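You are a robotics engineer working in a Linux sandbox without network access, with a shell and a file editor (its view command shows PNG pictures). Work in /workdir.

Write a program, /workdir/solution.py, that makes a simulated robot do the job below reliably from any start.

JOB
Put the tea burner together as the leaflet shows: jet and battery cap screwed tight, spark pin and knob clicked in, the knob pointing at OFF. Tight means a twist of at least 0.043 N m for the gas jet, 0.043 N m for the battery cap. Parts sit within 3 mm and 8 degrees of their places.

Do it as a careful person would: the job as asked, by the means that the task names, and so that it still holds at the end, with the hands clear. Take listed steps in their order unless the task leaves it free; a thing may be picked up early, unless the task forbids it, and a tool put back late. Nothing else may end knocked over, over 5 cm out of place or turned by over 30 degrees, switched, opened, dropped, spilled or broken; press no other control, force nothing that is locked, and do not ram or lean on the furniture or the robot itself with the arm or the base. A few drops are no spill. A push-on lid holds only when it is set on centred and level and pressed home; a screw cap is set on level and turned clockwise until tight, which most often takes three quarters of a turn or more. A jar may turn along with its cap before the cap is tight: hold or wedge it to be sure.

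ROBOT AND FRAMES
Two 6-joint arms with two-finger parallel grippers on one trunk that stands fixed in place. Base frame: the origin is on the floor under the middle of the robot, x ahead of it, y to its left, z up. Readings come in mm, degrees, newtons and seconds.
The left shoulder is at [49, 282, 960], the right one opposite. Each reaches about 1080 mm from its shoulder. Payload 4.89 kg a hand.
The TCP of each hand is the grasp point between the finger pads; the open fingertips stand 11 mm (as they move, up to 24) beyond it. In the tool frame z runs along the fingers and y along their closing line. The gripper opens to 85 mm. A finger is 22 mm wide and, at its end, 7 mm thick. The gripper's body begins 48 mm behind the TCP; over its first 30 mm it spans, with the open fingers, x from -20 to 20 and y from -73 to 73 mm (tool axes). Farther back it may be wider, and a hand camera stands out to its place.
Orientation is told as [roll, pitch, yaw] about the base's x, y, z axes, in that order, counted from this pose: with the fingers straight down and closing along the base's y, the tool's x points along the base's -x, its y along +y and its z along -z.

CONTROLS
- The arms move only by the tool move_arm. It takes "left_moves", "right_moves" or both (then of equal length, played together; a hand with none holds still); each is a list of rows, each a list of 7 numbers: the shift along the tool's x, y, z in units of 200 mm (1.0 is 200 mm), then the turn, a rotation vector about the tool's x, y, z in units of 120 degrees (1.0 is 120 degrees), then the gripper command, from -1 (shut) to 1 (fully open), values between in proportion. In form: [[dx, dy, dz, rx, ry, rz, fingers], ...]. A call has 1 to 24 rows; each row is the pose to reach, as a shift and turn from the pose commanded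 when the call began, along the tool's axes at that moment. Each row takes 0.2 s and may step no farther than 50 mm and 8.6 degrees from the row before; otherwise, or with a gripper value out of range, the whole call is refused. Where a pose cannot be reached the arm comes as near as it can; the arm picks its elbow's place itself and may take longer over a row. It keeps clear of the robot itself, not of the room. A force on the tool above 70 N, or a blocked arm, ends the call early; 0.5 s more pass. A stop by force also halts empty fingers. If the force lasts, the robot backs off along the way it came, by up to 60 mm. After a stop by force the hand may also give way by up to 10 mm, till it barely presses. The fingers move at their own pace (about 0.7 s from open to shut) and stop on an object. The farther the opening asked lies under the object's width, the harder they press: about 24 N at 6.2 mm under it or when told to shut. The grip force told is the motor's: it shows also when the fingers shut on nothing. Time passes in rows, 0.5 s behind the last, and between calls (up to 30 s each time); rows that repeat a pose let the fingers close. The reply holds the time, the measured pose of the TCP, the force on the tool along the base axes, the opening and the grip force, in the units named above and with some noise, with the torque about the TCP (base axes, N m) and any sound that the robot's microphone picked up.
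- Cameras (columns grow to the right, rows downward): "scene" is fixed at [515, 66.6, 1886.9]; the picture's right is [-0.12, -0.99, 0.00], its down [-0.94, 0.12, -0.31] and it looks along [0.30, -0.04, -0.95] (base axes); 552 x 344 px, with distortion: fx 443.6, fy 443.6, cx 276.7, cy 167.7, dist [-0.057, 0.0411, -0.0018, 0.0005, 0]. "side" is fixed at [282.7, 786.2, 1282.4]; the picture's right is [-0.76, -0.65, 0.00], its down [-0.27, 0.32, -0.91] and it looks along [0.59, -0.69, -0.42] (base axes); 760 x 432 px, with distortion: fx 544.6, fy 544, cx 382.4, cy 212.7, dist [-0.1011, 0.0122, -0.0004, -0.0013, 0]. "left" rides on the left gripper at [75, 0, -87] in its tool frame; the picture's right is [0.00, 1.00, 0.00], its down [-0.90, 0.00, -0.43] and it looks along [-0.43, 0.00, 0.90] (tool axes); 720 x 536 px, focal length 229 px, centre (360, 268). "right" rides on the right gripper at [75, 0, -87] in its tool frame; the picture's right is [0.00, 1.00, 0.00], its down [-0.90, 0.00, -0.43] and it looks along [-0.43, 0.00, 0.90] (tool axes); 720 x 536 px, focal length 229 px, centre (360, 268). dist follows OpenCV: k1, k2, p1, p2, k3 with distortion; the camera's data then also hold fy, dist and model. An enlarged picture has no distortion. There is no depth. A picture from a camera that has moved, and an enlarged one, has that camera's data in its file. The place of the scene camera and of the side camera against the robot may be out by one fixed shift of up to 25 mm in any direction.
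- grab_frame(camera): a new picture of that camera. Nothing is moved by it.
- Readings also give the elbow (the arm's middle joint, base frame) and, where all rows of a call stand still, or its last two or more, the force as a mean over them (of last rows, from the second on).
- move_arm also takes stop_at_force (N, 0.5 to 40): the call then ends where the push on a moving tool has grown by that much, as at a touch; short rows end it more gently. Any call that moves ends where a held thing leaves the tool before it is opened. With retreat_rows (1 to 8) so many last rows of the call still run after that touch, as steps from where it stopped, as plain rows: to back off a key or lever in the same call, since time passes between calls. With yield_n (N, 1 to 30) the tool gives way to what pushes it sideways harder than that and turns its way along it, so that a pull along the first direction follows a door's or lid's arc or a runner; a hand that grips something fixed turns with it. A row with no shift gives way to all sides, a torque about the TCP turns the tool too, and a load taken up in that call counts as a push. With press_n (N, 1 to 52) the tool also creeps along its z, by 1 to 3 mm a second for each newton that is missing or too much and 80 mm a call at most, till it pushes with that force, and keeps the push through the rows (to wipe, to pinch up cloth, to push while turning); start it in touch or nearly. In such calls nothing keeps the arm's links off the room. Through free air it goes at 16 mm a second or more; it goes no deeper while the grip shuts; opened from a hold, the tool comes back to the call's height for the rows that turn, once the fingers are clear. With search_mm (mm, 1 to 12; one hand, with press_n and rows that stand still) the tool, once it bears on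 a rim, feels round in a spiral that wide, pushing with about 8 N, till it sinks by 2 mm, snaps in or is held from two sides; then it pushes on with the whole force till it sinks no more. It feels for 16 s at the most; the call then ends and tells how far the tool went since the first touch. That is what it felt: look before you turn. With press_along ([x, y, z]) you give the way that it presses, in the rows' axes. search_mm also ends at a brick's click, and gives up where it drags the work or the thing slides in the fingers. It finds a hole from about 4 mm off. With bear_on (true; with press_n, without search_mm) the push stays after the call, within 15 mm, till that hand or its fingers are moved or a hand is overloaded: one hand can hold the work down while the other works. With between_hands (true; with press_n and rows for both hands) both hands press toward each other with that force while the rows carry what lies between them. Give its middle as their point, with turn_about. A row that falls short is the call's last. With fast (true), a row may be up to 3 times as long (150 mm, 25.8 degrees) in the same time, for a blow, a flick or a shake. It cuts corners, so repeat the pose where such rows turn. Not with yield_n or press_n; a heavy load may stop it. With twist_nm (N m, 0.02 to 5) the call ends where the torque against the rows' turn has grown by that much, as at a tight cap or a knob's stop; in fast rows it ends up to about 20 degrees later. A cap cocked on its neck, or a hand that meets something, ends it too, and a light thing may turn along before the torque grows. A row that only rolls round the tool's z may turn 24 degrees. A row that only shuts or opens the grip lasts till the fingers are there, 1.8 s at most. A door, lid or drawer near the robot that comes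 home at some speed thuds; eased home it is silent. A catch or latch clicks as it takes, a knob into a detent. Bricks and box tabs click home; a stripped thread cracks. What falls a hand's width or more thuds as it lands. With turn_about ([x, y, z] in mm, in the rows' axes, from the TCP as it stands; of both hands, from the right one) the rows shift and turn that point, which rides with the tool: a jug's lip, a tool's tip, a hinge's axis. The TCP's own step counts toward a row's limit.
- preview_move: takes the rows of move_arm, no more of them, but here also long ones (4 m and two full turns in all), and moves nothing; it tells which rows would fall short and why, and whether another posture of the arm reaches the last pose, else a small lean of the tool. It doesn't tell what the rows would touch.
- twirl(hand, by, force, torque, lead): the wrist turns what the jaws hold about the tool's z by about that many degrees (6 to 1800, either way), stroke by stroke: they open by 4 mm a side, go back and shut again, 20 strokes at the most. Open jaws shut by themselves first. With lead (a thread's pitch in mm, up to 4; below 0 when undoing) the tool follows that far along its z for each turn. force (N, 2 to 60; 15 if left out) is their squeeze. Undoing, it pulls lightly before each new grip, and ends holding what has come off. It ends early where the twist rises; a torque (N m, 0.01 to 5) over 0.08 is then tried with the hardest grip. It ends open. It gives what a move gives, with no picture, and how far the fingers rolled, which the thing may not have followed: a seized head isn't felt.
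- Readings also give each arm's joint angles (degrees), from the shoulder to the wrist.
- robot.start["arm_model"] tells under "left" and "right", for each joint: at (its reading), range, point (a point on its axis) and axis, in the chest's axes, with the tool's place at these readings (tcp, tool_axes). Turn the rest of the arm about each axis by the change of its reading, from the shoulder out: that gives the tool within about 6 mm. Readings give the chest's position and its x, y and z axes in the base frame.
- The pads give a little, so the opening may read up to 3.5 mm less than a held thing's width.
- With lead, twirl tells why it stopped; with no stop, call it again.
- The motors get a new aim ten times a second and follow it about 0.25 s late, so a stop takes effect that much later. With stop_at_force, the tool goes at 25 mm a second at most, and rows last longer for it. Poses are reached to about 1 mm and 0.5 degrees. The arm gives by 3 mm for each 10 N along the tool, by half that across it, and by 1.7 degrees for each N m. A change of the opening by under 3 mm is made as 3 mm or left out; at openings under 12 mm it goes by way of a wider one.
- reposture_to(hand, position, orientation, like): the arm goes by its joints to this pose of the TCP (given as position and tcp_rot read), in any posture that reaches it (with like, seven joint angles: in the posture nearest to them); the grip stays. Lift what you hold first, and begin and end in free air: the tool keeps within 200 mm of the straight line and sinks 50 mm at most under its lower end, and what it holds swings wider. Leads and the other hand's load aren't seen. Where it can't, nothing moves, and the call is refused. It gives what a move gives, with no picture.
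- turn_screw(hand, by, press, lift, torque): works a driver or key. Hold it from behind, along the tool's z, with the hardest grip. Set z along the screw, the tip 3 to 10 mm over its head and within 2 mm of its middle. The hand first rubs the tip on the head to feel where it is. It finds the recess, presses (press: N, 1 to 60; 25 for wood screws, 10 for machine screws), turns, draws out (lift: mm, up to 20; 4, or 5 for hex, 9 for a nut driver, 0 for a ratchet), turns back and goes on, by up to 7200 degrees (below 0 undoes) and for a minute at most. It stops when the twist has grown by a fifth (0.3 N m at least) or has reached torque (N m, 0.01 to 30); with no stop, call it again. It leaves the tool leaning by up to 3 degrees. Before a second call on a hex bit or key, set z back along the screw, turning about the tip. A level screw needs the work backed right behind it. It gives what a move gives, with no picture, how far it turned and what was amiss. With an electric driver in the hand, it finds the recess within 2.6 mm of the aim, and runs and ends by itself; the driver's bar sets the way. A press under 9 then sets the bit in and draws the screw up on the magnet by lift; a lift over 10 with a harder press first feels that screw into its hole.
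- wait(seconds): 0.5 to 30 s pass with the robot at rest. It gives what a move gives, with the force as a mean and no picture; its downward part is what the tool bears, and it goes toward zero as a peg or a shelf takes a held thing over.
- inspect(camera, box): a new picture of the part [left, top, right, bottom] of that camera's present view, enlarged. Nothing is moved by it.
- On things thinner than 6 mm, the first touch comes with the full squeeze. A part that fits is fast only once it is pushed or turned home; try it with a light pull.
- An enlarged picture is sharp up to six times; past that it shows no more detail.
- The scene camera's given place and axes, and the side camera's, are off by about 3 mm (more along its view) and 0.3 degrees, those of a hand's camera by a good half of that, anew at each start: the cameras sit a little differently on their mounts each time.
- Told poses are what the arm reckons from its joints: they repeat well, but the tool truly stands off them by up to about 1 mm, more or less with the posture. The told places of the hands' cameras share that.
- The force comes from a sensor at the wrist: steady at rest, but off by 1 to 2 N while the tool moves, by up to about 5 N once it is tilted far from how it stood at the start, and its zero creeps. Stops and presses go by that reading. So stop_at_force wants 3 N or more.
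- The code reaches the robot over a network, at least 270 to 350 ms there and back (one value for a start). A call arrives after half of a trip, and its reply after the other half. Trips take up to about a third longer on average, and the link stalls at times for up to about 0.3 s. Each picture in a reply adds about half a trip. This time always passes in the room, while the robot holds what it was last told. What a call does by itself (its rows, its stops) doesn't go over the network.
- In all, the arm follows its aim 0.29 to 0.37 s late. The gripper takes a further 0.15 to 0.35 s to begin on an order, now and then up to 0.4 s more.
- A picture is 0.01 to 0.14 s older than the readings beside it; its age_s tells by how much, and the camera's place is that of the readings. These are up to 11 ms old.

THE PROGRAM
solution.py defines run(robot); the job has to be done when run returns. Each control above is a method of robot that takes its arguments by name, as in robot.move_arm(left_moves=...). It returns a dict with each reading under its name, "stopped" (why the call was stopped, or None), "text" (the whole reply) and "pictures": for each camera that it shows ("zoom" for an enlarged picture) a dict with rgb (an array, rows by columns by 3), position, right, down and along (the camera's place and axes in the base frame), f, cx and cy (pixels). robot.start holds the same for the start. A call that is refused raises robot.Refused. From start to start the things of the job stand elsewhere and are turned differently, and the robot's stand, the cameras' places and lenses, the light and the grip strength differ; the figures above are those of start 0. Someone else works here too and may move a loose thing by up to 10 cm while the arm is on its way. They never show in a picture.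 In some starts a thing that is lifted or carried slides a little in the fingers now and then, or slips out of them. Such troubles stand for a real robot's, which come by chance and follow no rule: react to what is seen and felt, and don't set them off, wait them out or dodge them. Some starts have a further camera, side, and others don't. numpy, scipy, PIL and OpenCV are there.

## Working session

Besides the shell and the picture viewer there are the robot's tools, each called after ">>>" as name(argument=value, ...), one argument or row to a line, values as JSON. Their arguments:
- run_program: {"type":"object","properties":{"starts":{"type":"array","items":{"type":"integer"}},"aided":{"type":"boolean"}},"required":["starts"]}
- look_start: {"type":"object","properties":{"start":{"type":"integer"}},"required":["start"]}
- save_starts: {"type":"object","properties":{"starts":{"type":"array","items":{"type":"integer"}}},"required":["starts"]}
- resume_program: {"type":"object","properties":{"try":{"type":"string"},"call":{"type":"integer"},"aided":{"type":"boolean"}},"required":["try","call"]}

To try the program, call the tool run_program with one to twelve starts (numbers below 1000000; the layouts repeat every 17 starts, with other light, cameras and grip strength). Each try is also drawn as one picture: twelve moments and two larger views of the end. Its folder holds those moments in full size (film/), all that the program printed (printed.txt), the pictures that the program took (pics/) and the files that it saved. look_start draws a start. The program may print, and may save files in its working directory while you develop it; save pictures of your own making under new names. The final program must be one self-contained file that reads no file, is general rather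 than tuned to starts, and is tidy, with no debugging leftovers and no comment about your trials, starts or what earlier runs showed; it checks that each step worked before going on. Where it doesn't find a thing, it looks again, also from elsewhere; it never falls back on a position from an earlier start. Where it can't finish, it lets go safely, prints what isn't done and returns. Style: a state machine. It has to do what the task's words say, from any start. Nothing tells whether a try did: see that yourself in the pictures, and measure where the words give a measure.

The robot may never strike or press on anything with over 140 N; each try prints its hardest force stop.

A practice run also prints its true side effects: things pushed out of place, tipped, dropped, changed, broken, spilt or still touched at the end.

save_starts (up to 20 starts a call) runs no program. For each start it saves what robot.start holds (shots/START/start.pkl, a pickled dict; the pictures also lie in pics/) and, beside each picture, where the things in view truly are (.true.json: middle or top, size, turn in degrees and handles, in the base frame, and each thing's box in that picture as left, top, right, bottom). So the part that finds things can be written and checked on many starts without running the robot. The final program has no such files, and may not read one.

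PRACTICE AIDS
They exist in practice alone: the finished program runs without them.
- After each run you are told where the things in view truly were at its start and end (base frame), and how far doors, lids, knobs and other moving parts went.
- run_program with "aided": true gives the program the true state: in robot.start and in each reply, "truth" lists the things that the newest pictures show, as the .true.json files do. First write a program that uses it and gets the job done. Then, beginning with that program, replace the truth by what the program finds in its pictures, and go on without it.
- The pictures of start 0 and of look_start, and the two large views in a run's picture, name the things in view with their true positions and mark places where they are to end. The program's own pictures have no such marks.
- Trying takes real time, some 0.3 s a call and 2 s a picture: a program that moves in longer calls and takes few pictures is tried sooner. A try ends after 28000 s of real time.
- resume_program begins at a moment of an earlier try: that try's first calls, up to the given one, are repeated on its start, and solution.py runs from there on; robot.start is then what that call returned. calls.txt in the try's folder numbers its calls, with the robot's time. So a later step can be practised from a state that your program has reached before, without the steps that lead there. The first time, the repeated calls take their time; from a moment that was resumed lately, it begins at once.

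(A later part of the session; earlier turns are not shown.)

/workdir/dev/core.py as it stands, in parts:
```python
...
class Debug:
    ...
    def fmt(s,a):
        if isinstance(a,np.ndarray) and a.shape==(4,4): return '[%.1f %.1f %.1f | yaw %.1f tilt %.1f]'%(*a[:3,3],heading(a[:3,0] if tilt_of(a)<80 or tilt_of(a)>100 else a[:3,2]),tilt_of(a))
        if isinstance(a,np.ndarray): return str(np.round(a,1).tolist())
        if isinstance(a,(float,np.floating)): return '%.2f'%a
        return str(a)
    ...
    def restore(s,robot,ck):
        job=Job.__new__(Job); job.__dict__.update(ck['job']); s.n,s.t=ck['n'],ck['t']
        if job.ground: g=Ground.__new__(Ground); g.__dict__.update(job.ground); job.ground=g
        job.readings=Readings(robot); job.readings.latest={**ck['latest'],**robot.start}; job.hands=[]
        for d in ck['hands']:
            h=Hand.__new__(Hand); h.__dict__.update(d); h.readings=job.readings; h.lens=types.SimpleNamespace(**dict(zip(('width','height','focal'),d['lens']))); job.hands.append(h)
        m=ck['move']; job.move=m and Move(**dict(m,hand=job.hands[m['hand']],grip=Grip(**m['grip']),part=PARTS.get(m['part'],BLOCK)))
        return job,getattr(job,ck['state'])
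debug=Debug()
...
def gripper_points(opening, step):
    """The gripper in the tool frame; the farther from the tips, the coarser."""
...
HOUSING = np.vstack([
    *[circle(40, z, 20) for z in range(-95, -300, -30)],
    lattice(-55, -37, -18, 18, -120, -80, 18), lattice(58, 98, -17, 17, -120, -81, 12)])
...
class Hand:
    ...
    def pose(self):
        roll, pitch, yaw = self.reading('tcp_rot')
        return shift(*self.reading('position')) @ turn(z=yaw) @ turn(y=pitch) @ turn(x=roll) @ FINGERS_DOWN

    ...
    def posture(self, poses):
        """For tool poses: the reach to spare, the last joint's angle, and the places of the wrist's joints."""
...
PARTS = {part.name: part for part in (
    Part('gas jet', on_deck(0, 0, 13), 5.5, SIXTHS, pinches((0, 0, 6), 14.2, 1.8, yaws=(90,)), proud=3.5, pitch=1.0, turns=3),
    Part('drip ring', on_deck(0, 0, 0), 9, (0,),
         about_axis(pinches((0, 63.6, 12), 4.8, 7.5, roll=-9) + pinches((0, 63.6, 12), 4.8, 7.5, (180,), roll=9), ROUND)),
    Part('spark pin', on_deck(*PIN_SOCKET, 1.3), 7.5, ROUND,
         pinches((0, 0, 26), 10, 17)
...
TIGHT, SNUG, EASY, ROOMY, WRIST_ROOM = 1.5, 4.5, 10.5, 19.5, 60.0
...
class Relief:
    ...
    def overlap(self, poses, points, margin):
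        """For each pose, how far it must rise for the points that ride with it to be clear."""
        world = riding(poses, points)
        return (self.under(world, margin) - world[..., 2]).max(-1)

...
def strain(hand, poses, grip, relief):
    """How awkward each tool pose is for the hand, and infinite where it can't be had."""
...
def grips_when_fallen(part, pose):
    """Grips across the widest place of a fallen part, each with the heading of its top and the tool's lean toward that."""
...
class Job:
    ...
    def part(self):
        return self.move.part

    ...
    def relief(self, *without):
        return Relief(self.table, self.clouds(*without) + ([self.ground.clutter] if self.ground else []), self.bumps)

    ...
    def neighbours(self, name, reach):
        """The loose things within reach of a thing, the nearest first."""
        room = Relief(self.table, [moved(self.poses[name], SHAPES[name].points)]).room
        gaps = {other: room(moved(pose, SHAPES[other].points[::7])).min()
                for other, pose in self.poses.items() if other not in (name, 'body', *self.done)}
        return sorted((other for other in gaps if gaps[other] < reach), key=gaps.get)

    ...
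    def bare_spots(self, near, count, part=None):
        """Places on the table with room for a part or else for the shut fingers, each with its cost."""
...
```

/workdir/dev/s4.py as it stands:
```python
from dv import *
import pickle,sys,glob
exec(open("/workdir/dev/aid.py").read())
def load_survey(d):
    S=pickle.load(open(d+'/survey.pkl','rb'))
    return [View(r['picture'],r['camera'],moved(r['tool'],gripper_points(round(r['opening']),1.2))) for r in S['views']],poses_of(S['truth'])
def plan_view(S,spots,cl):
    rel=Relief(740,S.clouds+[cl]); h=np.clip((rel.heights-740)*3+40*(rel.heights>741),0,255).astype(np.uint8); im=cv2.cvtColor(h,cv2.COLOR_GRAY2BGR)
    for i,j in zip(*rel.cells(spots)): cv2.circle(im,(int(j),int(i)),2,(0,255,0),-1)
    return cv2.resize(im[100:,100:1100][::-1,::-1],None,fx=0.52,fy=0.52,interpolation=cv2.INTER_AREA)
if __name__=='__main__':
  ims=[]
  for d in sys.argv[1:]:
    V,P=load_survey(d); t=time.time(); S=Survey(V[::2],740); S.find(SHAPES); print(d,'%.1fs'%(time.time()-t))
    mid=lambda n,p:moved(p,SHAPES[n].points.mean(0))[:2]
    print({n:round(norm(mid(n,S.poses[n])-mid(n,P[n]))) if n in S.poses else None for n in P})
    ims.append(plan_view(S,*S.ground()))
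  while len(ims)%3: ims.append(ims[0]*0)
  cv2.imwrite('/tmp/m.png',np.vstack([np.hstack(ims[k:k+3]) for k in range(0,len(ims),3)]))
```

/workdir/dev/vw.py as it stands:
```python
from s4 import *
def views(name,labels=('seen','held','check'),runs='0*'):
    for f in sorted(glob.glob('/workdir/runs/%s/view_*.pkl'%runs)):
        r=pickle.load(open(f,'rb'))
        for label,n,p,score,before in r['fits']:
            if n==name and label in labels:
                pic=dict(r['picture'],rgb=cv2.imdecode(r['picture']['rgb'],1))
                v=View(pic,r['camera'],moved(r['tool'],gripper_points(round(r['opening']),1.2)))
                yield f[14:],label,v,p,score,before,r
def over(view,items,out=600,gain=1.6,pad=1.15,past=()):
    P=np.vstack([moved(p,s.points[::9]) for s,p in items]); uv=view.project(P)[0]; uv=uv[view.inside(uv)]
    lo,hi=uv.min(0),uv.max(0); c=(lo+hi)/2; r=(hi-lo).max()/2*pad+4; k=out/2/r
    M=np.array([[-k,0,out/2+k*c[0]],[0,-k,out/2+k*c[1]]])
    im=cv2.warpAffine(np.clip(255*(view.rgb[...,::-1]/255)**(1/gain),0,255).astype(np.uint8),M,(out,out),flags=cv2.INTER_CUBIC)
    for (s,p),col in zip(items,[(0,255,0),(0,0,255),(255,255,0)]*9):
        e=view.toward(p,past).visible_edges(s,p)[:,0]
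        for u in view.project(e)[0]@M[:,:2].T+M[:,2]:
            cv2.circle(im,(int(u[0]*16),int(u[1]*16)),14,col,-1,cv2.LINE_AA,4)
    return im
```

```bash
cd /workdir/dev; cat p7_survey.py; cat x9.py; cat lg.py; cat resume.py
```

```text
# ---------------------------------------------------------------- finding things on the table

def ramp(value, none, full):
    return np.clip((value - none) / (full - none), 0, 1)


def table_colour(view, table):
    """The colour of the table in a picture from high over it."""
    pixels = view.project(lattice(620, 1100, -500, 500, table, table, 10))[0]
    columns, rows = pixels[view.inside(pixels)].astype(int).T
    return np.median(view.rgb[rows, columns], 0).astype(np.float32)


def paint_maps(view, colour):
    """For each paint, how much each pixel looks like it; colours are judged against the table's."""
    light, green, blue = np.moveaxis(np.log((cv2.GaussianBlur(view.rgb.astype(np.float32), (0, 0), 0.6) + 8) / (colour + 8)), 2, 0)
    red = light - green
    yellow = green - blue - 0.2 * red
    return {
        TABLE: ramp(np.abs(red), 0.26, 0.14) * ramp(np.abs(yellow), 0.16, 0.08) * ramp(light, -1.2, -0.8),
        BLACK: ramp(light, -0.45, -0.8) * ramp(np.abs(yellow), 0.3, 0.2),
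        GREY: ramp(red, -0.15, -0.3) * ramp(np.abs(yellow), 0.25, 0.12) * ramp(light, -1.1, -0.7),
        YELLOW: ramp(yellow, 0.1, 0.22),
        RED: ramp(red, 0.18, 0.35) * ramp(yellow, 0.2, 0.05),
        BLUE: ramp(yellow, -0.12, -0.3) * ramp(red, 0.2, 0.0)}


class Chart:
    """A picture of the table laid out on the floor plan, without what has been accounted for."""

    CELL, CORNER, SIZE, BORDER = 2.0, np.array([540.0, -720.0]), (350, 700), 110

    def __init__(self, view, table):
        self.view, self.table = view, table
        self.colour = table_colour(view, table)
        self.paints = paint_maps(view, self.colour)
        self.open = np.ones((view.height, view.width), np.float32)
        self.layers = {}
        self.cover(view.fingers, 9)

    def cover(self, cloud, margin=2):
        """Takes a thing's picture out of the search."""
        pixels, depth = self.view.project(cloud)
        columns, rows = np.rint(pixels[self.view.inside(pixels) & (depth > 1)]).astype(int).T
        mask = np.ones_like(self.open)
        mask[rows, columns] = 0
        self.open = self.open * cv2.erode(mask, np.ones((2 * margin - 1,) * 2, np.uint8))
        self.layers = {}

    def layer(self, paint, height):
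        """The paint (or, for None, what is in sight at all) along the rays through a level plane."""
        if (paint, height) not in self.layers:
            corners = np.array([[0, 0], [0, 1], [1, 0], [1, 1]], np.float32) * 50 + 150
            places = np.column_stack([self.CORNER + (corners - self.BORDER) * self.CELL, np.full(4, self.table + height)])
            local = (places - self.view.eye) @ self.view.axes.T
            pixels = self.view.centre + self.view.focal * local[:, :2] / local[:, 2:]
            warp = cv2.getPerspectiveTransform(corners[:, ::-1].copy(), pixels.astype(np.float32))
            picture = self.open if paint is None else self.paints[paint] * self.open
            size = [int(n) for n in np.add(self.SIZE, 2 * self.BORDER)[::-1]]
            self.layers[paint, height] = cv2.warpPerspective(picture, warp, size, flags=cv2.INTER_LINEAR | cv2.WARP_INVERSE_MAP)
        return self.layers[paint, height]

    def window(self, layer, offset=(0, 0)):
        i, j = np.rint(np.divide(offset, self.CELL)).astype(int) + self.BORDER
        return layer[i:i + self.SIZE[0], j:j + self.SIZE[1]]

    def match(self, stencil, yaw):
        """For each cell, how well the stencil's paint lies there with bare table on all sides."""
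        inner, paint, sides, top = stencil
        score = sum(self.window(self.layer(paint, 3 * round(z / 3)), (x, y)) for x, y, z in moved(turn(z=yaw), inner))
        bare, seen = (np.maximum(self.layer(kind, 0), self.layer(kind, top)) for kind in (TABLE, None))
        for side in sides:
            offsets = moved(turn(z=yaw), side)[:, :2]
            score *= (1 + sum(self.window(bare, at) for at in offsets)) / (1 + sum(self.window(seen, at) for at in offsets))
        return score / len(inner)

    def likeness(self, shape, pose, past):
        """How far the picture bears out a shape's paints, less for one that is mostly hidden; and how well it shows."""
        points = moved(pose, shape.points)
        facing, seen = (self.view.toward(pose, clouds).shows(points, points) for clouds in ((), past))
        columns, rows = np.rint(self.view.project(points[seen])[0]).astype(int).T
        borne = sum(self.paints[paint][rows, columns][shape.paint[seen] == paint].sum() for paint in set(shape.paint))
        whole = max(facing.sum(), 0.3 * len(points))
        return borne / (0.7 * seen.sum() + 0.3 * whole), (seen.sum() / whole) ** 2


def stencil_of(shape):
    """Points inside a resting shape, the paint that it shows from above, points round it, and its height."""
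    cell, margin = Chart.CELL, 6
    corner = shape.points[:, :2].min(0) - margin * cell
    cells = tuple(np.rint((shape.points[:, :2] - corner) / cell).astype(int).T)
    size = np.max(cells, 1) + margin + 1
    low, high, top = np.full(size, np.inf), np.full(size, -np.inf), np.full(size, -np.inf)
    np.maximum.at(top, cells, shape.points[:, 2])
    main = np.bincount(shape.paint[shape.points[:, 2] > top[cells] - 0.5]).argmax()
    np.minimum.at(low, cells, np.where(shape.paint == main, shape.points[:, 2], 1e3))
    np.maximum.at(high, cells, np.where(shape.paint == main, shape.points[:, 2], -1e3))
    solid = np.isfinite(low).astype(np.uint8)
    depth, gap = (cv2.distanceTransform(mask, cv2.DIST_L2, 3) for mask in (solid, 1 - solid))
    inner, outer = np.argwhere((depth > 1.2) & (high >= low)), np.argwhere((gap > 1.2) & (gap < 3.2))
    inner, outer = (np.random.default_rng(0).permutation(found)[:count] for found, count in ((inner, 70), (outer, 56)))
    heights = 0.25 * low[tuple(inner.T)] + 0.75 * high[tuple(inner.T)]
    outer = outer[np.argsort((np.arctan2(*((outer - size / 2) / size).T) + np.pi / 4) % (2 * np.pi))]
    sides = np.array_split(np.pad(corner + outer * cell, ((0, 0), (0, 1))), 4)
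    return np.column_stack([corner + inner * cell, heights]), main, sides, round(high.max())


def breadth(shape):
    return float(np.ptp(shape.points[:, :2], axis=0).max())


def is_round(points):
    """Whether these points look about as wide from every side."""
    widths = np.ptp(points[::5] @ circle(1, 0, 0.3).T, axis=0)
    return widths.max() < 1.2 * widths.min()


def settle(view, name, pose, reach, past, trust_turn=False):
    """Fits a resting thing to a picture, trying each turn of it that looks much alike from above."""
    shape, views = SHAPES[name], [view.toward(pose, past)]
    symmetry = PARTS[name].symmetry if name in PARTS else (0,)
    standing, sliding = abs(pose[2, 2]) > 0.7, motions_of(x=reach, y=reach)
    if standing and symmetry == ROUND:
        return fit_shape(views, shape, pose, sliding, 2)
    if trust_turn:
        trials = [pose]
    elif standing and is_round(shape.points):
        trials = [pose @ turn(z=a) for a in range(0, 360 // len(symmetry), 20)]
    else:
        trials = [turned_about(pose, moved(pose, shape.points.mean(0)), turn(z=a)) for a in BOTH_WAYS]
    motions = np.vstack([sliding, motions_of(pose if standing else np.eye(4), c=4 if trust_turn else 12)])
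    return max((fit_shape(views, shape, trial, motions, 3) for trial in trials), key=lambda fit: fit[1])


class Survey:
    """What pictures from high over the table show on it."""

    def __init__(self, views, table, earlier):
        self.charts = [Chart(view, table) for view in views]
        self.table, self.earlier = table, earlier
        self.poses, self.clouds = {}, []

    def accept(self, name, pose):
        self.poses[name] = pose
        self.clouds.append(moved(pose, SHAPES[name].points))
        for chart in self.charts:
            chart.cover(self.clouds[-1])

    def guesses(self, shape, rest):
        """The places where the colours best suit a shape that rests in this way."""
        resting = shape.at(rest)
        stencil, yaws = stencil_of(resting), [0] if is_round(resting.points) and shape is not BODY else range(0, 180, 10)
        scores = np.array([[chart.match(stencil, yaw) for chart in self.charts] for yaw in yaws])
        scores = scores.max(1) + 0.3 * scores.min(1)
        enough, apart = max(0.15, 0.55 * scores.max()), int(breadth(resting) / 2 / Chart.CELL) + 5
        for _ in range(3):
            k, i, j = np.unravel_index(scores.argmax(), scores.shape)
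            if scores[k, i, j] > enough:
                place = Chart.CORNER + Chart.CELL * np.array([i, j])
                yield float(scores[k, i, j]), shift(*place, self.table) @ turn(z=yaws[k]) @ rest
            scores[:, max(i - apart, 0):i + apart, max(j - apart, 0):j + apart] = 0

    def likeliest(self, name):
        """A thing's likeliest pose, after its score by colours and edges."""
        shape, found = SHAPES[name], [(0.0, None)]
        guesses = [guess for rest in (PARTS[name].rests if name in PARTS else [np.eye(4)]) for guess in self.guesses(shape, rest)]
        if name == 'spark pin' and 'block' in self.poses:
            guesses.append((0.8, self.poses['block'] @ PIN_IN_BLOCK))
        if name in self.earlier:
            guesses.append((0.8, self.earlier[name]))
        for match, pose in guesses:
            chart = max(self.charts, key=lambda chart: chart.likeness(shape, pose, self.clouds)[0])
            pose, edges = settle(chart.view, name, pose, 5 + breadth(shape) / 30, self.clouds)
            likeness, sight = np.transpose([chart.likeness(shape, pose, self.clouds) for chart in self.charts])
            found.append((match * edges * (likeness @ sight) / (sight.sum() + 1e-6), pose))
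        debug.say('   ', name, sorted([round(float(f[0]), 2) for f in found[1:]])[::-1]) #DBG
        return max(found, key=lambda entry: entry[0])

    def find(self, names):
        """Accounts for the things, the large and the plain to see first."""
        names = sorted(names, key=lambda name: -breadth(SHAPES[name]))
        for enough in (0.3, 0.17, 0.07):
            for name in names:
                if name not in self.poses:
                    score, pose = self.likeliest(name)
                    if score > enough:
                        self.accept(name, pose)


class Ground:
    """The table top as a survey shows it: spots well inside it, and what is neither table nor a thing of the job."""

    TALL = 320.0

    def __init__(self, survey):
        self.table = survey.table
        bare, seen = (np.max([chart.window(chart.layer(paint, 0)) for chart in survey.charts], 0) > 0.5 for paint in (TABLE, None))
        brush = np.ones((9, 9), np.uint8)
        patches = cv2.morphologyEx(np.uint8(bare), cv2.MORPH_OPEN, np.ones((21, 21), np.uint8))
        top = np.zeros_like(patches)
        if patches.any():
            cv2.fillConvexPoly(top, cv2.convexHull(cv2.findNonZero(patches)), 1)
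        inland = cv2.distanceTransform(np.pad(top, 1), cv2.DIST_L2, 5)[1:-1, 1:-1] * Chart.CELL
        unknown = cv2.morphologyEx(np.uint8(seen & ~bare), cv2.MORPH_OPEN, brush)
        self.foreign = np.pad(cv2.dilate(unknown | 1 - top, brush), 1, constant_values=1)
        self.spots = Chart.CORNER + 10 * Chart.CELL * np.argwhere((inland > 70)[::10, ::10])
        clutter = Chart.CORNER + Chart.CELL * np.argwhere(unknown & (inland > 12))
        self.clutter = np.column_stack([clutter, np.full(len(clutter), self.table + self.TALL)])

    def foreign_in(self, view):
        """The pixels of a picture that look at something foreign."""
        pixels = np.stack(np.meshgrid(np.arange(view.width), np.arange(view.height)), -1)
        rays = np.pad((pixels - view.centre) / view.focal, ((0, 0), (0, 0), (0, 1)), constant_values=1) @ view.axes
        places = view.eye[:2] + rays[..., :2] * (self.table - view.eye[2]) / np.minimum(rays[..., 2:], -1e-3)
        cells = np.clip((places - Chart.CORNER) / Chart.CELL + 1.5, 0, np.add(Chart.SIZE, 1)).astype(int)
        return self.foreign[cells[..., 0], cells[..., 1]] > 0

_carry=Job.carry; _dropped=set(); _rng=[]
DROP=0.55
def carry(job):
    if not _rng: _rng.append(np.random.default_rng(int(job.readings.robot.start['left_position'][0]*10+job.readings.robot.start['right_position'][0]*1000)))
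    rng=_rng[0]; hand,move,name=job.hand,job.move,job.part.name
    if name in _dropped: return _carry(job)
    _dropped.add(name)
    if rng.random()>DROP: return _carry(job)
    goal=hand.within_reach(raised(move.target,job.part.entry+12 if move.final else 15)@inv(job.held),2)
    rows=hand.route(hand.pose,goal,job.relief(),job.load(hand))[:22]; k=min(int(rng.integers(3,7)),len(rows)-2)
    args=hand.rows(rows[:k+2])
    for r in args[hand.name+'_moves'][k-1:]: r[6]=min(1,2*(move.grip.width+30)/85-1)
    job.readings.call('move_arm',**args); hand.set_fingers(min(85,move.grip.width+30)); hand.set_fingers(SHUT)
    debug.say('DROPPED',name,'row',k,'of',len(rows),hand.pose@job.held)
    if job.holding(): return _carry(job)
    return job.setback('DROP',job.let_go)
Job.carry=carry
"""lg.py RUN [from] [to] [-v]: compact log"""
import sys,re,glob
a=[x for x in sys.argv[1:] if not x.startswith('-')]; v='-v' in sys.argv; q='-q' in sys.argv
d=glob.glob('/workdir/runs/%s'%a[0])[0]; lo=int(a[1]) if len(a)>1 else 0; hi=int(a[2]) if len(a)>2 else 9999
for l in open(d+'/log.txt'):
    m=re.match(r' *(\d+) +([\d.]+) (.*)',l)
    if not m or not lo<=int(m[1])<=hi: continue
    t=m[3]
    if t.startswith('==') or t.startswith('   cost') or t.startswith('   loose'): continue
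    if t.startswith('    >'):
        if not v and not (('press_n' in t or 'sound' in t or 'heard' in t) and not q): continue
    elif t.startswith('    ') and not v: continue
    if q and not t.startswith(('SETBACK','PLAN','CHECK','SLID','PRESSED','PULLED','SEARCHED','TIGHT')): continue
    t=t.replace('the force on the tool changed by as much as was asked; the commanded pose now lies on the row','touch').replace('the torque grew by the amount asked; the commanded pose is now the measured one','twist').replace(', ',' ').replace("'",'').replace(' | yaw',' y').replace(' tilt',' t').replace('the right tool went since the first touch','went').replace('the left tool went since the first touch','went')
    t=re.sub(r'press_along: \[.*?\]','',t); t=re.sub(r'\((left|right) hand\)','',t)
    print(m[1],t[:int(330)].strip())
def run(robot):
    job,state=debug.restore(robot,CK)
    while state:
        debug.entered(job,state); state=state()
```

```bash
cd /workdir/dev; python lg.py 024_start36 0 80 | cut -c1-260 | head -70
```

```text
0 calibrated left [74.7 1.0 -87.8] 0.82
0 calibrated right [74.6 0.0 -86.7] 0.85
4 SURVEY body [857.0 52.0] pan support [901.0 449.0] drip ring [1000.0 -292.0] block [723.0 232.0] burner cup [900.0 -141.0] flame ring [795.0 -134.0] burner cap [736.0 -302.0] knob collar [998.0 -120.0] gas knob [949.0 213.0] battery cap [883.0 261.0] gas jet
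7 TABLE -0.22 [840.0 -260.0 764.4 y 180.0 t 180.0]
10 PLAN gas jet 5.70 left final w 14.20 30.20 pick [666.3 -122.3 766.3 y -159.9 t 180.0] spare 113 roll -52 place [856.7 51.8 849.3 y -45.1 t 180.0] spare 38 roll -150
12 SEEN gas jet [668.0 -122.2 739.8 y 51.8 t 0.0] 0.86 moved [1.7 0.1 0.0] turn [0.0 0.0 1.6]
17 DROPPED gas jet row 3 of 20 [703.8 -88.1 826.5 y -46.7 t 0.2]
17 SETBACK gas jet DROP -> let_go
23 SURVEY body [858.0 50.0] pan support [901.0 448.0] drip ring [1000.0 -291.0] block [723.0 230.0] burner cup [900.0 -140.0] flame ring [795.0 -133.0] burner cap [736.0 -301.0] knob collar [998.0 -119.0] gas knob [949.0 212.0] battery cap [883.0 260.0] gas je
23 LEAD gas jet [652.9 -143.8 747.4 y 37.3 t 80.5]
28 MADE OUT gas jet [654.4 -144.1 746.9 y 35.8 t 89.3] 0.70 moved [1.4 -0.3 -0.6] turn [-134.8 -98.1 -15.2]
28 SETBACK gas jet no grip on it is free -> survey
32 SURVEY body [857.0 50.0] pan support [902.0 448.0] drip ring [999.0 -292.0] block [724.0 230.0] burner cup [900.0 -141.0] flame ring [795.0 -134.0] burner cap [735.0 -302.0] knob collar [998.0 -120.0] gas knob [950.0 211.0] battery cap [883.0 259.0] gas jet
34 PLAN gas jet 5.90 left final w 14.20 30.20 pick [657.2 -141.5 766.3 y 147.7 t 180.0] spare 106 roll -1 place [856.7 51.8 849.3 y -45.1 t 180.0] spare 38 roll -150
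36 SEEN gas jet [658.9 -140.9 739.8 y -11.9 t 0.0] 0.41 moved [1.7 0.7 0.0] turn [0.0 0.0 -9.6]
41 HELD gas jet [856.0 52.5 841.0 y 45.2 t 1.1] 0.28 moved [-1.0 0.6 -0.1] turn [0.8 0.3 0.1]
41 SLID gas jet [854.3 54.6 835.4 y 43.0 t 10.3] 0.39 moved [-2.7 2.7 -5.6] turn [-7.1 -7.5 -2.2]
42 WIDE body [860.0 50.0 740.1 y -0.1 t 0.0] 0.59 moved [3.3 -1.8 0.3] turn [0.0 0.0 0.0]
42 MATE body [860.4 50.2 739.7 y -0.2 t 0.0] 0.82 moved [0.4 0.3 -0.1] turn [0.0 0.0 -0.2]
44 LOWERED True height 10.30 off [-3.4 1.7]
45 > l 3 {press_n: 8 search_mm: 4 } [865.6 49.1 853.6] [0.1 -6.4 134.9] F [0.6 -1.1 8.2] T [-0.12 0.03 0.01] w 11.60 31.90 left hand out of reach approached as far as the arm can: row 3 (row 3: joint 3 at its end (1 is at the shoulder); short by 0.0 mm and 0.0
45 SEARCHED height -0.43 off [0.1 4.0]
45 SWEEP -10 10
45 TIGHT gas jet False 0.00 -0.43
45 SETBACK gas jet it did not come tight -> unscrew
45 SWEEP -10 10
46 SETBACK gas jet it had to be unscrewed -> carry
48 HELD gas jet [835.8 61.6 840.1 y 44.8 t 1.4] 0.23 moved [0.1 -0.2 -0.1] turn [-1.1 -0.8 -0.2]
48 SLID gas jet [832.9 64.2 836.5 y 43.4 t 13.0] 0.41 moved [-2.8 2.4 -3.7] turn [-10.4 -7.8 -1.4]
49 WIDE body [860.0 49.9 739.9 y -0.1 t 0.0] 0.60 moved [-0.4 -0.3 0.1] turn [0.0 0.0 0.2]
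49 MATE body [860.3 50.1 739.6 y -0.2 t 0.0] 0.80 moved [0.3 0.2 -0.2] turn [0.0 0.0 -0.1]
51 LOWERED True height 13.05 off [-26.8 13.3]
52 > l 3 {press_n: 8 search_mm: 4 } [829.0 65.1 836.0] [0.0 -10.8 140.6] F [-4.0 -4.2 8.7] T [-0.06 0.15 -0.01] w 11.20 31.60 went: [-13.2 9.8 -4.0]
52 SEARCHED height -21.08 off [-41.7 23.4]
52 SWEEP -10 10
52 TIGHT gas jet False 0.00 -21.08
52 SETBACK gas jet it did not come tight -> unscrew
52 SWEEP -10 10
53 SETBACK gas jet it had to be unscrewed -> aim
54 PLAN gas jet 4.40 left final w 14.20 30.20 pick [643.7 -127.3 770.4 y 142.3 t 156.9] spare 217 roll 5 place [855.0 30.4 853.4 y -101.0 t 156.9] spare 13 roll -102
56 HELD gas jet [859.8 49.8 840.2 y -15.4 t 0.7] 0.54 moved [-0.2 0.1 -0.0] turn [-0.6 0.5 -0.3]
57 WIDE body [859.6 49.9 739.9 y -0.2 t 0.0] 0.52 moved [-0.7 -0.2 0.1] turn [0.0 0.0 -0.0]
57 MATE body [859.9 50.0 739.5 y -0.4 t 0.0] 0.75 moved [0.3 0.1 -0.3] turn [0.0 0.0 -0.2]
59 LOWERED False height -7.79 off [0.4 0.2]
59 SWEEP -10 190
61 STROKE False angle 190.14 turned 190.14 height 0.14
65 TIGHT gas jet False 190.14 0.58
65 SETBACK gas jet it came off its thread -> let_go
71 SURVEY body [857.0 51.0] pan support [901.0 448.0] drip ring [999.0 -292.0] block [723.0 231.0] burner cup [899.0 -141.0] flame ring [794.0 -134.0] burner cap [735.0 -302.0] knob collar [996.0 -117.0] gas knob [949.0 212.0] battery cap [881.0 258.0] battery
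71 LEAD gas jet [863.9 99.3 817.2 y -14.1 t 84.4]
76 MADE OUT gas jet [867.2 99.3 813.8 y -9.3 t 87.0] 0.84 moved [3.3 0.0 -3.5] turn [7.4 1.1 5.3]
76 SETBACK gas jet no grip on it is free -> survey
80 SURVEY body [858.0 51.0] pan support [901.0 448.0] drip ring [999.0 -292.0] trivet [695.0 433.0] block [723.0 231.0] burner cup [900.0 -141.0] flame ring [795.0 -134.0] burner cap [735.0 -302.0] knob collar [997.0 -120.0] gas knob [950.0 212.0] battery cap 
80 SETBACK gas jet no grip on it is free -> survey
```

```bash
cd /workdir/dev; cat t11.py; cat dr.py | head -40; cat mont.py; ls ../runs/024_start36 | head -80
```

```text
import os; os.environ['SAY']='1'
from s4 import *
sys.path.insert(0,'/workdir'); from summ import truth
class R: pass
def job_of(k):
    r=R(); r.start=pickle.load(open('/workdir/shots/%d/start.pkl'%k,'rb'))
    job=Job(r); job.poses=poses_of(truth(k))
    g=np.array([(x,y) for x in range(660,1100,20) for y in range(-560,561,20)],float); import types; job.ground=types.SimpleNamespace(spots=g,clutter=NO_POINTS)
    return job
if __name__=='__main__':
    debug.say=lambda *a:None
    job=job_of(int(sys.argv[1]))
    for n in ('gas jet','drip ring'):
        job.poses[n]=job.seat(); job.done.append(job.todo.pop(0))
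    part=job.part; rel=job.relief(part.name)
    for hand in job.hands:
        for g in part.grips:
            a=best_turn(hand,g,job.poses[part.name],part.symmetry,rel); b=best_seat(hand,g,part,job.seat(),rel)
            print(hand.name,g.width,g.opening,debug.fmt(g.tool),'%.1f %.1f'%(a[0],b[0]))
from vw import *
def drops(runs='019*'):
    for f in sorted(glob.glob('/workdir/runs/%s/drop_*.pkl'%runs)):
        r=pickle.load(open(f,'rb')); r['id']=f.split('start')[1].replace('/drop','')[:-4]
        r['V']=[View(dict(v['picture'],rgb=cv2.imdecode(v['picture']['rgb'],1)),v['camera'],moved(v['tool'],gripper_points(round(v['opening']),1.2))) for v in r['views']]
        yield r
if __name__=='__main__':
    ims=[]
    for r in drops():
        t=r['truth']
        if len(r['V'])>2 and (t['tilt']>3 and r['name']!='spark pin' or t['foot_top_z'][0]>760):
            im=r['V'][2].rgb[::-1,::-1,::-1].copy(); cv2.putText(im,'%s %s %d'%(r['id'],r['name'],t['tilt']),(5,30),0,1,(0,255,255),2); ims.append(im)
    print(len(ims)); mont(ims,'/tmp/m.jpg',5,380)
def view_of(v): return View(dict(v['picture'],rgb=cv2.imdecode(v['picture']['rgb'],1)),v['camera'],moved(v['tool'],gripper_points(round(v['opening']),1.2)))
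@functools.lru_cache(None)
def ground_of(run):
    f='/tmp/ground_%s.pkl'%run
    if not os.path.exists(f):
        debug.say=lambda *a:None
        S=Survey([view_of(pickle.load(open('/workdir/runs/%s/view_%03d.pkl'%(run,n),'rb'))) for n in (3,4)],740,{}); S.find(['body']); S.find(['block',*PARTS]); pickle.dump(Ground(S),open(f,'wb'))
    return pickle.load(open(f,'rb'))
import sys,glob,cv2,numpy as np
def mont(files,out,cols=3,w=None,rot=False,label=True):
    ims=[]
    for f in files:
        im=cv2.imread(f) if isinstance(f,str) else f
        if rot: im=im[::-1,::-1].copy()
        if w: im=cv2.resize(im,(w,int(im.shape[0]*w/im.shape[1])),interpolation=cv2.INTER_AREA if w<im.shape[1] else cv2.INTER_CUBIC)
        if label and isinstance(f,str): cv2.putText(im,f.split('/')[-1][:-4],(3,14),0,0.5,(0,255,255),1)
        ims.append(im)
    H=max(i.shape[0] for i in ims);W=max(i.shape[1] for i in ims)
    rows=(len(ims)+cols-1)//cols
    M=np.zeros((rows*H,cols*W,3),np.uint8)
    for k,i in enumerate(ims): M[k//cols*H:k//cols*H+i.shape[0],k%cols*W:k%cols*W+i.shape[1]]=i
    cv2.imwrite(out,M)
if __name__=='__main__':
    out,cols,w,rot=sys.argv[1:5]
    mont(sys.argv[5:],out,int(cols),int(w),int(rot))
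calls.txt
ck_000.pkl
ck_004.pkl
ck_008.pkl
ck_010.pkl
ck_012.pkl
ck_014.pkl
ck_017.pkl
ck_019.pkl
ck_023.pkl
ck_028.pkl
ck_032.pkl
ck_034.pkl
ck_036.pkl
ck_038.pkl
ck_040.pkl
ck_042.pkl
ck_045.pkl
ck_046.pkl
ck_047.pkl
ck_049.pkl
ck_052.pkl
ck_053.pkl
ck_054.pkl
ck_055.pkl
ck_057.pkl
ck_059.pkl
ck_065.pkl
ck_067.pkl
ck_071.pkl
ck_076.pkl
ck_080.pkl
ck_084.pkl
ck_088.pkl
ck_092.pkl
ck_096.pkl
film
film.png
fit_012.jpg
fit_028.jpg
fit_036.jpg
fit_041.jpg
fit_042.jpg
fit_048.jpg
fit_049.jpg
fit_056.jpg
fit_057.jpg
fit_076.jpg
log.txt
pics
printed.txt
solution.py
survey_004.jpg
survey_023.jpg
survey_032.jpg
survey_071.jpg
survey_080.jpg
survey_084.jpg
survey_088.jpg
survey_092.jpg
survey_096.jpg
view_003.pkl
view_004.pkl
view_012.pkl
view_022.pkl
view_023.pkl
view_028.pkl
view_031.pkl
view_032.pkl
view_036.pkl
view_041.pkl
view_042.pkl
view_048.pkl
view_049.pkl
view_056.pkl
view_057.pkl
view_070.pkl
view_071.pkl
view_076.pkl
view_079.pkl
```

```bash
cd /workdir/dev; cat > ck.py <<'E'
import os; os.environ['SAY']='1'
import sys,zlib,pickle,types
from core import *
def load(run,n):
    ck=pickle.loads(zlib.decompress(open('/workdir/runs/%s/ck_%03d.pkl'%(run,n),'rb').read()))
    r=types.SimpleNamespace(start={})
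    job,state=debug.restore(r,ck)
    return job
E
cat > u1.py <<'E'
from ck import *
for run,n in (('024_start36',28),('024_start36',76),('024_start38',None),('024_start40',None),('024_start46',None)):
    if n is None: continue
    job=load(run,n); part=PARTS[job.todo[0]]; pose=job.poses[part.name]; relief=job.relief(part.name)
    print(run,n,part.name,debug.fmt(pose),job.neighbours(part.name,60))
    for grip,yaw,lean in grips_when_fallen(part,pose):
        t=pose@grip.tool
        print(round(grip.width,1),grip.opening,round(yaw),round(lean),debug.fmt(t),[ (round(float(strain(h,t[None],grip,relief)[0]),1),int(h.posture(t)[0]),int(h.posture(t)[1])) for h in job.hands], round(float(relief.overlap(t,gripper_points(round(grip.opening),4),TIGHT)),1), round(float(relief.overlap(t,HOUSING,EASY)),1))
    print(list(job.bare_spots(pose,3,part)))
E
python u1.py 2>&1 | cut -c1-200 | head -90; python lg.py 024_start38 340 420 | cut -c1-200 | grep -v SURVEY | head -20; python lg.py 024_start40 148 220 | cut -c1-200| grep -v SURVEY | head -30;  python lg.py 024_start46 325 420 | cut -c1-200| grep -v SURVEY | head -20
```

```text
024_start36 28 gas jet [654.4 -144.1 746.9 | yaw 35.8 tilt 89.3] []
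16.4 32.39674649515837 36 0 [658.4 -141.1 765.6 | yaw -144.2 tilt 180.0] [(1.0, 106, -69), (0.0, 268, -22)] -2.1 -105.8
16.4 24.396746495158368 36 0 [658.4 -141.1 765.6 | yaw -144.2 tilt 180.0] [(1.0, 106, -69), (0.0, 268, -22)] -1.5 -105.8
16.4 32.39674649515837 36 0 [658.4 -141.1 765.6 | yaw 35.8 tilt 180.0] [(1.4, 106, 110), (1.5, 268, 157)] -2.1 -36.8
16.4 24.396746495158368 36 0 [658.4 -141.1 765.6 | yaw 35.8 tilt 180.0] [(1.4, 106, 110), (1.5, 268, 157)] -1.5 -36.8
16.4 32.39674649515837 36 18 [662.8 -138.0 767.8 | yaw -144.2 tilt 162.0] [(1.0, 85, -63), (0.8, 182, -19)] -2.0 -42.5
16.4 24.396746495158368 36 18 [662.8 -138.0 767.8 | yaw -144.2 tilt 162.0] [(1.0, 85, -63), (0.8, 182, -19)] -1.5 -42.5
16.4 32.39674649515837 36 -18 [654.1 -144.3 767.8 | yaw 35.8 tilt 162.0] [(2.9, 118, 105), (2.2, 346, 155)] -2.0 -87.1
16.4 24.396746495158368 36 -18 [654.1 -144.3 767.8 | yaw 35.8 tilt 162.0] [(2.9, 118, 105), (2.2, 346, 155)] -1.5 -87.1
16.4 32.39674649515837 36 -18 [654.1 -144.3 767.8 | yaw -144.2 tilt 162.0] [(2.6, 118, -74), (0.8, 346, -24)] -2.0 -74.8
16.4 24.396746495158368 36 -18 [654.1 -144.3 767.8 | yaw -144.2 tilt 162.0] [(2.6, 118, -74), (0.8, 346, -24)] -1.5 -74.8
16.4 32.39674649515837 36 18 [662.8 -138.0 767.8 | yaw 35.8 tilt 162.0] [(inf, 85, 116), (inf, 182, 160)] -2.0 -4.8
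16.4 24.396746495158368 36 18 [662.8 -138.0 767.8 | yaw 35.8 tilt 162.0] [(inf, 85, 116), (inf, 182, 160)] -1.5 -4.8
16.4 32.39674649515837 36 36 [664.5 -136.7 767.4 | yaw -144.2 tilt 144.0] [(inf, 58, -54), (inf, 100, -15)] -1.9 10.0
16.4 24.396746495158368 36 36 [664.5 -136.7 767.4 | yaw -144.2 tilt 144.0] [(inf, 58, -54), (inf, 100, -15)] -1.4 10.0
16.4 32.39674649515837 36 -36 [652.3 -145.5 767.4 | yaw 35.8 tilt 144.0] [(6.0, 122, 102), (4.7, 402, 155)] -1.9 -60.0
16.4 24.396746495158368 36 -36 [652.3 -145.5 767.4 | yaw 35.8 tilt 144.0] [(6.0, 122, 102), (4.7, 402, 155)] -1.4 -60.0
16.4 32.39674649515837 36 -36 [652.3 -145.5 767.4 | yaw -144.2 tilt 144.0] [(5.7, 122, -77), (3.3, 402, -24)] -1.9 -35.5
16.4 24.396746495158368 36 -36 [652.3 -145.5 767.4 | yaw -144.2 tilt 144.0] [(5.7, 122, -77), (3.3, 402, -24)] -1.4 -35.5
16.4 32.39674649515837 36 36 [664.5 -136.7 767.4 | yaw 35.8 tilt 144.0] [(inf, 58, 125), (inf, 100, 164)] -1.9 34.5
16.4 24.396746495158368 36 36 [664.5 -136.7 767.4 | yaw 35.8 tilt 144.0] [(inf, 58, 125), (inf, 100, 164)] -1.4 34.5
16.4 32.39674649515837 36 45 [666.2 -135.5 766.2 | yaw -144.2 tilt 135.0] [(inf, 42, -48), (inf, 60, -12)] 7.2 25.9
16.4 24.396746495158368 36 45 [666.2 -135.5 766.2 | yaw -144.2 tilt 135.0] [(inf, 42, -48), (inf, 60, -12)] 7.2 25.9
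16.4 32.39674649515837 36 -45 [650.6 -146.8 766.2 | yaw 35.8 tilt 135.0] [(8.1, 120, 101), (6.5, 418, 157)] -1.8 -44.1
16.4 24.396746495158368 36 -45 [650.6 -146.8 766.2 | yaw 35.8 tilt 135.0] [(8.1, 120, 101), (6.5, 418, 157)] -1.4 -44.1
16.4 32.39674649515837 36 -45 [650.6 -146.8 766.2 | yaw -144.2 tilt 135.0] [(9.4, 120, -78), (6.6, 418, -22)] -1.8 -14.4
16.4 24.396746495158368 36 -45 [650.6 -146.8 766.2 | yaw -144.2 tilt 135.0] [(9.4, 120, -78), (6.6, 418, -22)] -1.4 -14.4
16.4 32.39674649515837 36 45 [666.2 -135.5 766.2 | yaw 35.8 tilt 135.0] [(inf, 42, 131), (inf, 60, 167)] 7.2 55.6
16.4 24.396746495158368 36 45 [666.2 -135.5 766.2 | yaw 35.8 tilt 135.0] [(inf, 42, 131), (inf, 60, 167)] 7.2 55.6
16.4 32.39674649515837 36 54 [667.8 -134.4 764.4 | yaw -144.2 tilt 126.0] [(inf, 23, -42), (inf, 22, -10)] 19.6 42.9
16.4 24.396746495158368 36 54 [667.8 -134.4 764.4 | yaw -144.2 tilt 126.0] [(inf, 23, -42), (inf, 22, -10)] 19.6 42.9
16.4 32.39674649515837 36 -54 [649.1 -147.9 764.4 | yaw 35.8 tilt 126.0] [(10.6, 117, 100), (8.8, 422, 159)] -1.7 -27.1
16.4 24.396746495158368 36 -54 [649.1 -147.9 764.4 | yaw 35.8 tilt 126.0] [(10.6, 117, 100), (8.8, 422, 159)] -1.4 -27.1
16.4 32.39674649515837 36 -54 [649.1 -147.9 764.4 | yaw -144.2 tilt 126.0] [(inf, 117, -79), (inf, 422, -20)] -1.7 7.1
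16.4 24.396746495158368 36 -54 [649.1 -147.9 764.4 | yaw -144.2 tilt 126.0] [(inf, 117, -79), (inf, 422, -20)] -1.4 7.1
16.4 32.39674649515837 36 54 [667.8 -134.4 764.4 | yaw 35.8 tilt 126.0] [(inf, 23, 137), (inf, 22, 169)] 19.6 77.1
16.4 24.396746495158368 36 54 [667.8 -134.4 764.4 | yaw 35.8 tilt 126.0] [(inf, 23, 137), (inf, 22, 169)] 19.6 77.1
[(array([ 680., -140.]), np.float64(0.10384117250528077)), (array([ 820., -240.]), np.float64(0.8114768357303446)), (array([ 680., -400.]), np.float64(1.028890693351749))]
024_start36 76 gas jet [867.2 99.3 813.8 | yaw -9.3 tilt 87.0] []
16.4 32.396708329327396 -9 0 [872.1 98.5 832.7 | yaw 170.7 tilt 180.0] [(inf, 45, -3), (inf, -44, 33)] 0.9 -98.0
16.4 24.396708329327396 -9 0 [872.1 98.5 832.7 | yaw 170.7 tilt 180.0] [(inf, 45, -3), (inf, -44, 33)] 1.4 -98.0
16.4 32.396708329327396 -9 0 [872.1 98.5 832.7 | yaw -9.3 tilt 180.0] [(inf, 45, 176), (inf, -44, -146)] 0.9 -98.0
16.4 24.396708329327396 -9 0 [872.1 98.5 832.7 | yaw -9.3 tilt 180.0] [(inf, 45, 176), (inf, -44, -146)] 1.4 -98.0
16.4 32.396708329327396 -9 18 [877.4 97.6 834.9 | yaw 170.7 tilt 162.0] [(inf, -41, -2), (inf, -111, 30)] 0.9 -84.2
16.4 24.396708329327396 -9 18 [877.4 97.6 834.9 | yaw 170.7 tilt 162.0] [(inf, -41, -2), (inf, -111, 30)] 1.5 -84.2
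16.4 32.396708329327396 -9 -18 [866.8 99.4 834.9 | yaw -9.3 tilt 162.0] [(inf, 124, 176), (inf, 14, -144)] 0.9 -79.3
16.4 24.396708329327396 -9 -18 [866.8 99.4 834.9 | yaw -9.3 tilt 162.0] [(inf, 124, 176), (inf, 14, -144)] 1.5 -79.3
16.4 32.396708329327396 -9 -18 [866.8 99.4 834.9 | yaw 170.7 tilt 162.0] [(inf, 124, -3), (inf, 14, 35)] 0.9 -69.1
16.4 24.396708329327396 -9 -18 [866.8 99.4 834.9 | yaw 170.7 tilt 162.0] [(inf, 124, -3), (inf, 14, 35)] 1.5 -69.1
16.4 32.396708329327396 -9 18 [877.4 97.6 834.9 | yaw -9.3 tilt 162.0] [(inf, -41, 177), (inf, -111, -149)] 0.9 -81.1
16.4 24.396708329327396 -9 18 [877.4 97.6 834.9 | yaw -9.3 tilt 162.0] [(inf, -41, 177), (inf, -111, -149)] 1.5 -81.1
16.4 32.396708329327396 -9 36 [879.5 97.3 834.4 | yaw 170.7 tilt 144.0] [(inf, -122, -2), (inf, -177, 24)] 1.0 25.7
16.4 24.396708329327396 -9 36 [879.5 97.3 834.4 | yaw 170.7 tilt 144.0] [(inf, -122, -2), (inf, -177, 24)] 1.5 25.7
16.4 32.396708329327396 -9 -36 [864.7 99.7 834.4 | yaw -9.3 tilt 144.0] [(inf, 182, 176), (inf, 56, -146)] 1.0 -57.1
16.4 24.396708329327396 -9 -36 [864.7 99.7 834.4 | yaw -9.3 tilt 144.0] [(inf, 182, 176), (inf, 56, -146)] 1.5 -57.1
16.4 32.396708329327396 -9 -36 [864.7 99.7 834.4 | yaw 170.7 tilt 144.0] [(inf, 182, -3), (inf, 56, 33)] 1.0 -20.6
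16.4 24.396708329327396 -9 -36 [864.7 99.7 834.4 | yaw 170.7 tilt 144.0] [(inf, 182, -3), (inf, 56, 33)] 1.5 -20.6
16.4 32.396708329327396 -9 36 [879.5 97.3 834.4 | yaw -9.3 tilt 144.0] [(inf, -122, 177), (inf, -177, -155)] 1.0 26.4
16.4 24.396708329327396 -9 36 [879.5 97.3 834.4 | yaw -9.3 tilt 144.0] [(inf, -122, 177), (inf, -177, -155)] 1.5 26.4
16.4 32.396708329327396 -9 45 [881.6 97.0 833.2 | yaw 170.7 tilt 135.0] [(inf, -161, -2), (inf, -210, 21)] 1.1 80.8
16.4 24.396708329327396 -9 45 [881.6 97.0 833.2 | yaw 170.7 tilt 135.0] [(inf, -161, -2), (inf, -210, 21)] 1.5 80.8
16.4 32.396708329327396 -9 -45 [862.6 100.1 833.2 | yaw -9.3 tilt 135.0] [(inf, 202, 176), (inf, 69, -148)] 1.1 -41.1
16.4 24.396708329327396 -9 -45 [862.6 100.1 833.2 | yaw -9.3 tilt 135.0] [(inf, 202, 176), (inf, 69, -148)] 1.5 -41.1
16.4 32.396708329327396 -9 -45 [862.6 100.1 833.2 | yaw 170.7 tilt 135.0] [(inf, 202, -3), (inf, 69, 31)] 1.1 0.6
16.4 24.396708329327396 -9 -45 [862.6 100.1 833.2 | yaw 170.7 tilt 135.0] [(inf, 202, -3), (inf, 69, 31)] 1.5 0.6
16.4 32.396708329327396 -9 45 [881.6 97.0 833.2 | yaw -9.3 tilt 135.0] [(inf, -161, 177), (inf, -210, -158)] 1.1 81.6
16.4 24.396708329327396 -9 45 [881.6 97.0 833.2 | yaw -9.3 tilt 135.0] [(inf, -161, 177), (inf, -210, -158)] 1.5 81.6
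16.4 32.396708329327396 -9 54 [883.5 96.6 831.4 | yaw 170.7 tilt 126.0] [(inf, -197, -1), (inf, -241, 17)] 1.2 133.4
16.4 24.396708329327396 -9 54 [883.5 96.6 831.4 | yaw 170.7 tilt 126.0] [(inf, -197, -1), (inf, -241, 17)] 1.6 133.4
16.4 32.396708329327396 -9 -54 [860.7 100.4 831.4 | yaw -9.3 tilt 126.0] [(inf, 213, 177), (inf, 74, -151)] 1.2 -24.2
16.4 24.396708329327396 -9 -54 [860.7 100.4 831.4 | yaw -9.3 tilt 126.0] [(inf, 213, 177), (inf, 74, -151)] 1.6 -24.2
16.4 32.396708329327396 -9 -54 [860.7 100.4 831.4 | yaw 170.7 tilt 126.0] [(inf, 213, -2), (inf, 74, 28)] 1.2 22.0
16.4 24.396708329327396 -9 -54 [860.7 100.4 831.4 | yaw 170.7 tilt 126.0] [(inf, 213, -2), (inf, 74, 28)] 1.6 22.0
16.4 32.396708329327396 -9 54 [883.5 96.6 831.4 | yaw -9.3 tilt 126.0] [(inf, -197, 178), (inf, -241, -162)] 1.2 134.3
16.4 24.396708329327396 -9 54 [883.5 96.6 831.4 | yaw -9.3 tilt 126.0] [(inf, -197, 178), (inf, -241, -162)] 1.6 134.3
[(array([980., 300.]), np.float64(1.0279814148506488)), (array([ 680., -140.]), np.float64(1.2152893109453753)), (array([780., 340.]), np.float64(1.2480155502300707))]
343 DROPPED battery cap row 5 of 22 [880.6 109.5 823.7 y 23.8 t 3.3]
343 SETBACK battery cap DROP -> let_go
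349 LEAD battery cap [841.9 104.9 766.0 y 90.8 t 168.4]
354 MADE OUT battery cap [844.5 105.1 765.0 y -63.3 t 175.6] 0.59 moved [2.6 0.2 -1.0] turn [7.6 16.7 -152.4]
355 PLAN battery cap 33.00 left VIA w 31.31 47.31 pick [839.3 109.3 773.7 y 146.7 t 144.0] spare 211 roll 20 place [900.1 160.7 764.0 y -90.0 t 126.0] spare 83 roll -81
357 SEEN battery cap [844.5 106.1 765.0 y -63.3 t 175.6] 0.60 moved [0.0 1.0 0.0] turn [0.0 -0.0 0.0]
362 LOWERED True height -0.65 off [0.0 -0.7]
364 SETBACK battery cap it had to be gripped anew -> search
368 MADE OUT battery cap [899.7 150.5 755.1 y -89.2 t 88.8] 0.61 moved [-1.0 -1.4 -2.3] turn [-4.9 -65.8 3.2]
368 SETBACK battery cap no grip on it is free -> survey
374 PLAN battery cap 16.10 left VIA w 30.00 46.00 pick [898.7 138.0 775.3 y -90.8 t 162.0] spare 14 roll -104 place [900.0 157.7 766.1 y -90.0 t 126.0] spare 83 roll -82
376 SEEN battery cap [900.3 150.7 755.1 y -89.4 t 88.8] 0.72 moved [1.4 -3.5 0.0] turn [0.0 0.0 1.4]
376 SETBACK battery cap it lay otherwise than it had seemed -> choose
376 SETBACK battery cap no grip on it is free -> survey
380 SETBACK battery cap no grip on it is free -> survey
384 SETBACK battery cap no grip on it is free -> survey
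388 SETBACK battery cap no grip on it is free -> survey
392 SETBACK battery cap no grip on it is free -> survey
396 SETBACK battery cap no grip on it is free -> survey
400 SETBACK battery cap no grip on it is free -> survey
150 DROPPED burner cup row 6 of 11 [878.6 -105.0 857.4 y 10.4 t 0.3]
150 SETBACK burner cup DROP -> let_go
156 LEAD burner cup [916.9 -192.3 821.6 y 42.9 t 57.3]
161 MADE OUT burner cup [924.7 -179.2 816.7 y -29.4 t 54.1] 0.31 moved [7.7 13.1 -4.9] turn [-37.7 0.1 -26.0]
161 SETBACK burner cup it was not found again -> survey
165 LEAD burner cup [921.5 -50.4 831.4 y -91.8 t 56.4]
170 MADE OUT burner cup [926.4 -60.0 822.2 y 128.4 t 50.4] 0.32 moved [4.9 -9.6 -9.2] turn [-104.4 5.6 -77.3]
170 SETBACK burner cup it was not found again -> survey
174 LEAD burner cup [1156.6 142.2 780.7 y 18.1 t 115.0]
179 MADE OUT burner cup [1162.2 168.6 1069.1 y -120.1 t 57.8] 0.00 moved [5.6 26.4 288.4] turn [89.0 -28.5 -107.2]
179 SETBACK burner cup it was not found again -> survey
183 LEAD burner cup [911.6 -186.2 820.8 y -51.0 t 50.5]
188 MADE OUT burner cup [920.6 -156.7 823.9 y -141.6 t 54.3] 0.31 moved [9.0 29.5 3.1] turn [-92.6 10.0 -71.9]
188 SETBACK burner cup it was not found again -> survey
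192 LEAD burner cup [928.9 -41.8 821.4 y -116.0 t 54.1]
197 MADE OUT burner cup [927.2 -60.4 819.1 y 52.8 t 48.7] 0.43 moved [-1.7 -18.6 -2.3] turn [133.0 -10.2 106.3]
198 PLAN burner cup 12.50 right VIA w 58.00 74.00 pick [944.0 -61.8 853.3 y 175.2 t 162.0] spare 29 roll 19 place [873.4 -320.0 782.9 y 180.0 t 135.0] spare 246 roll -2
200 SEEN burner cup [924.4 -65.3 819.1 y 52.6 t 48.7] 0.33 moved [-2.8 -4.8 0.0] turn [0.0 0.0 -0.2]
200 SETBACK burner cup it was not where it had been -> survey
206 PLAN burner cup 12.80 right VIA w 58.00 74.00 pick [946.6 -66.2 853.3 y 170.8 t 162.0] spare 26 roll 23 place [873.4 -320.0 782.9 y -180.0 t 135.0] spare 246 roll -2
208 SEEN burner cup [940.1 -70.0 819.1 y 52.7 t 48.7] 0.34 moved [10.1 -6.4 0.0] turn [0.0 -0.0 4.3]
208 SETBACK burner cup it was not where it had been -> survey
212 LEAD burner cup [1142.7 -321.7 783.8 y 76.1 t 94.0]
217 MADE OUT burner cup [1143.2 -319.3 784.9 y 75.9 t 94.4] 0.15 moved [0.5 2.4 1.1] turn [-0.4 0.1 -0.2]
217 SETBACK burner cup it was not found again -> survey
327 DROPPED battery row 6 of 9 [751.4 4.1 833.5 y -18.8 t 0.1]
327 SETBACK battery DROP -> let_go
333 LEAD battery [673.4 -5.3 746.9 y -178.1 t 89.8]
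338 MADE OUT battery [674.0 -3.4 746.9 y -176.7 t 90.0] 0.74 moved [0.6 2.0 0.0] turn [-170.7 -7.8 0.5]
338 SETBACK battery no grip on it is free -> survey
342 SETBACK battery no grip on it is free -> survey
346 SETBACK battery no grip on it is free -> survey
350 SETBACK battery no grip on it is free -> survey
354 SETBACK battery no grip on it is free -> survey
358 SETBACK battery no grip on it is free -> survey
362 SETBACK battery no grip on it is free -> survey
366 SETBACK battery no grip on it is free -> survey
370 SETBACK battery no grip on it is free -> survey
374 SETBACK battery no grip on it is free -> survey
378 SETBACK battery no grip on it is free -> survey
382 SETBACK battery no grip on it is free -> survey
```

```bash
cd /workdir/runs; python ../dev/mont.py /tmp/m.jpg 3 600 0 024_start36/fit_028.jpg 024_start36/fit_076.jpg 024_start38/fit_376.jpg 024_start40/fit_197.jpg 024_start40/fit_208.jpg 024_start46/fit_338.jpg
```

```text
(no output)
```

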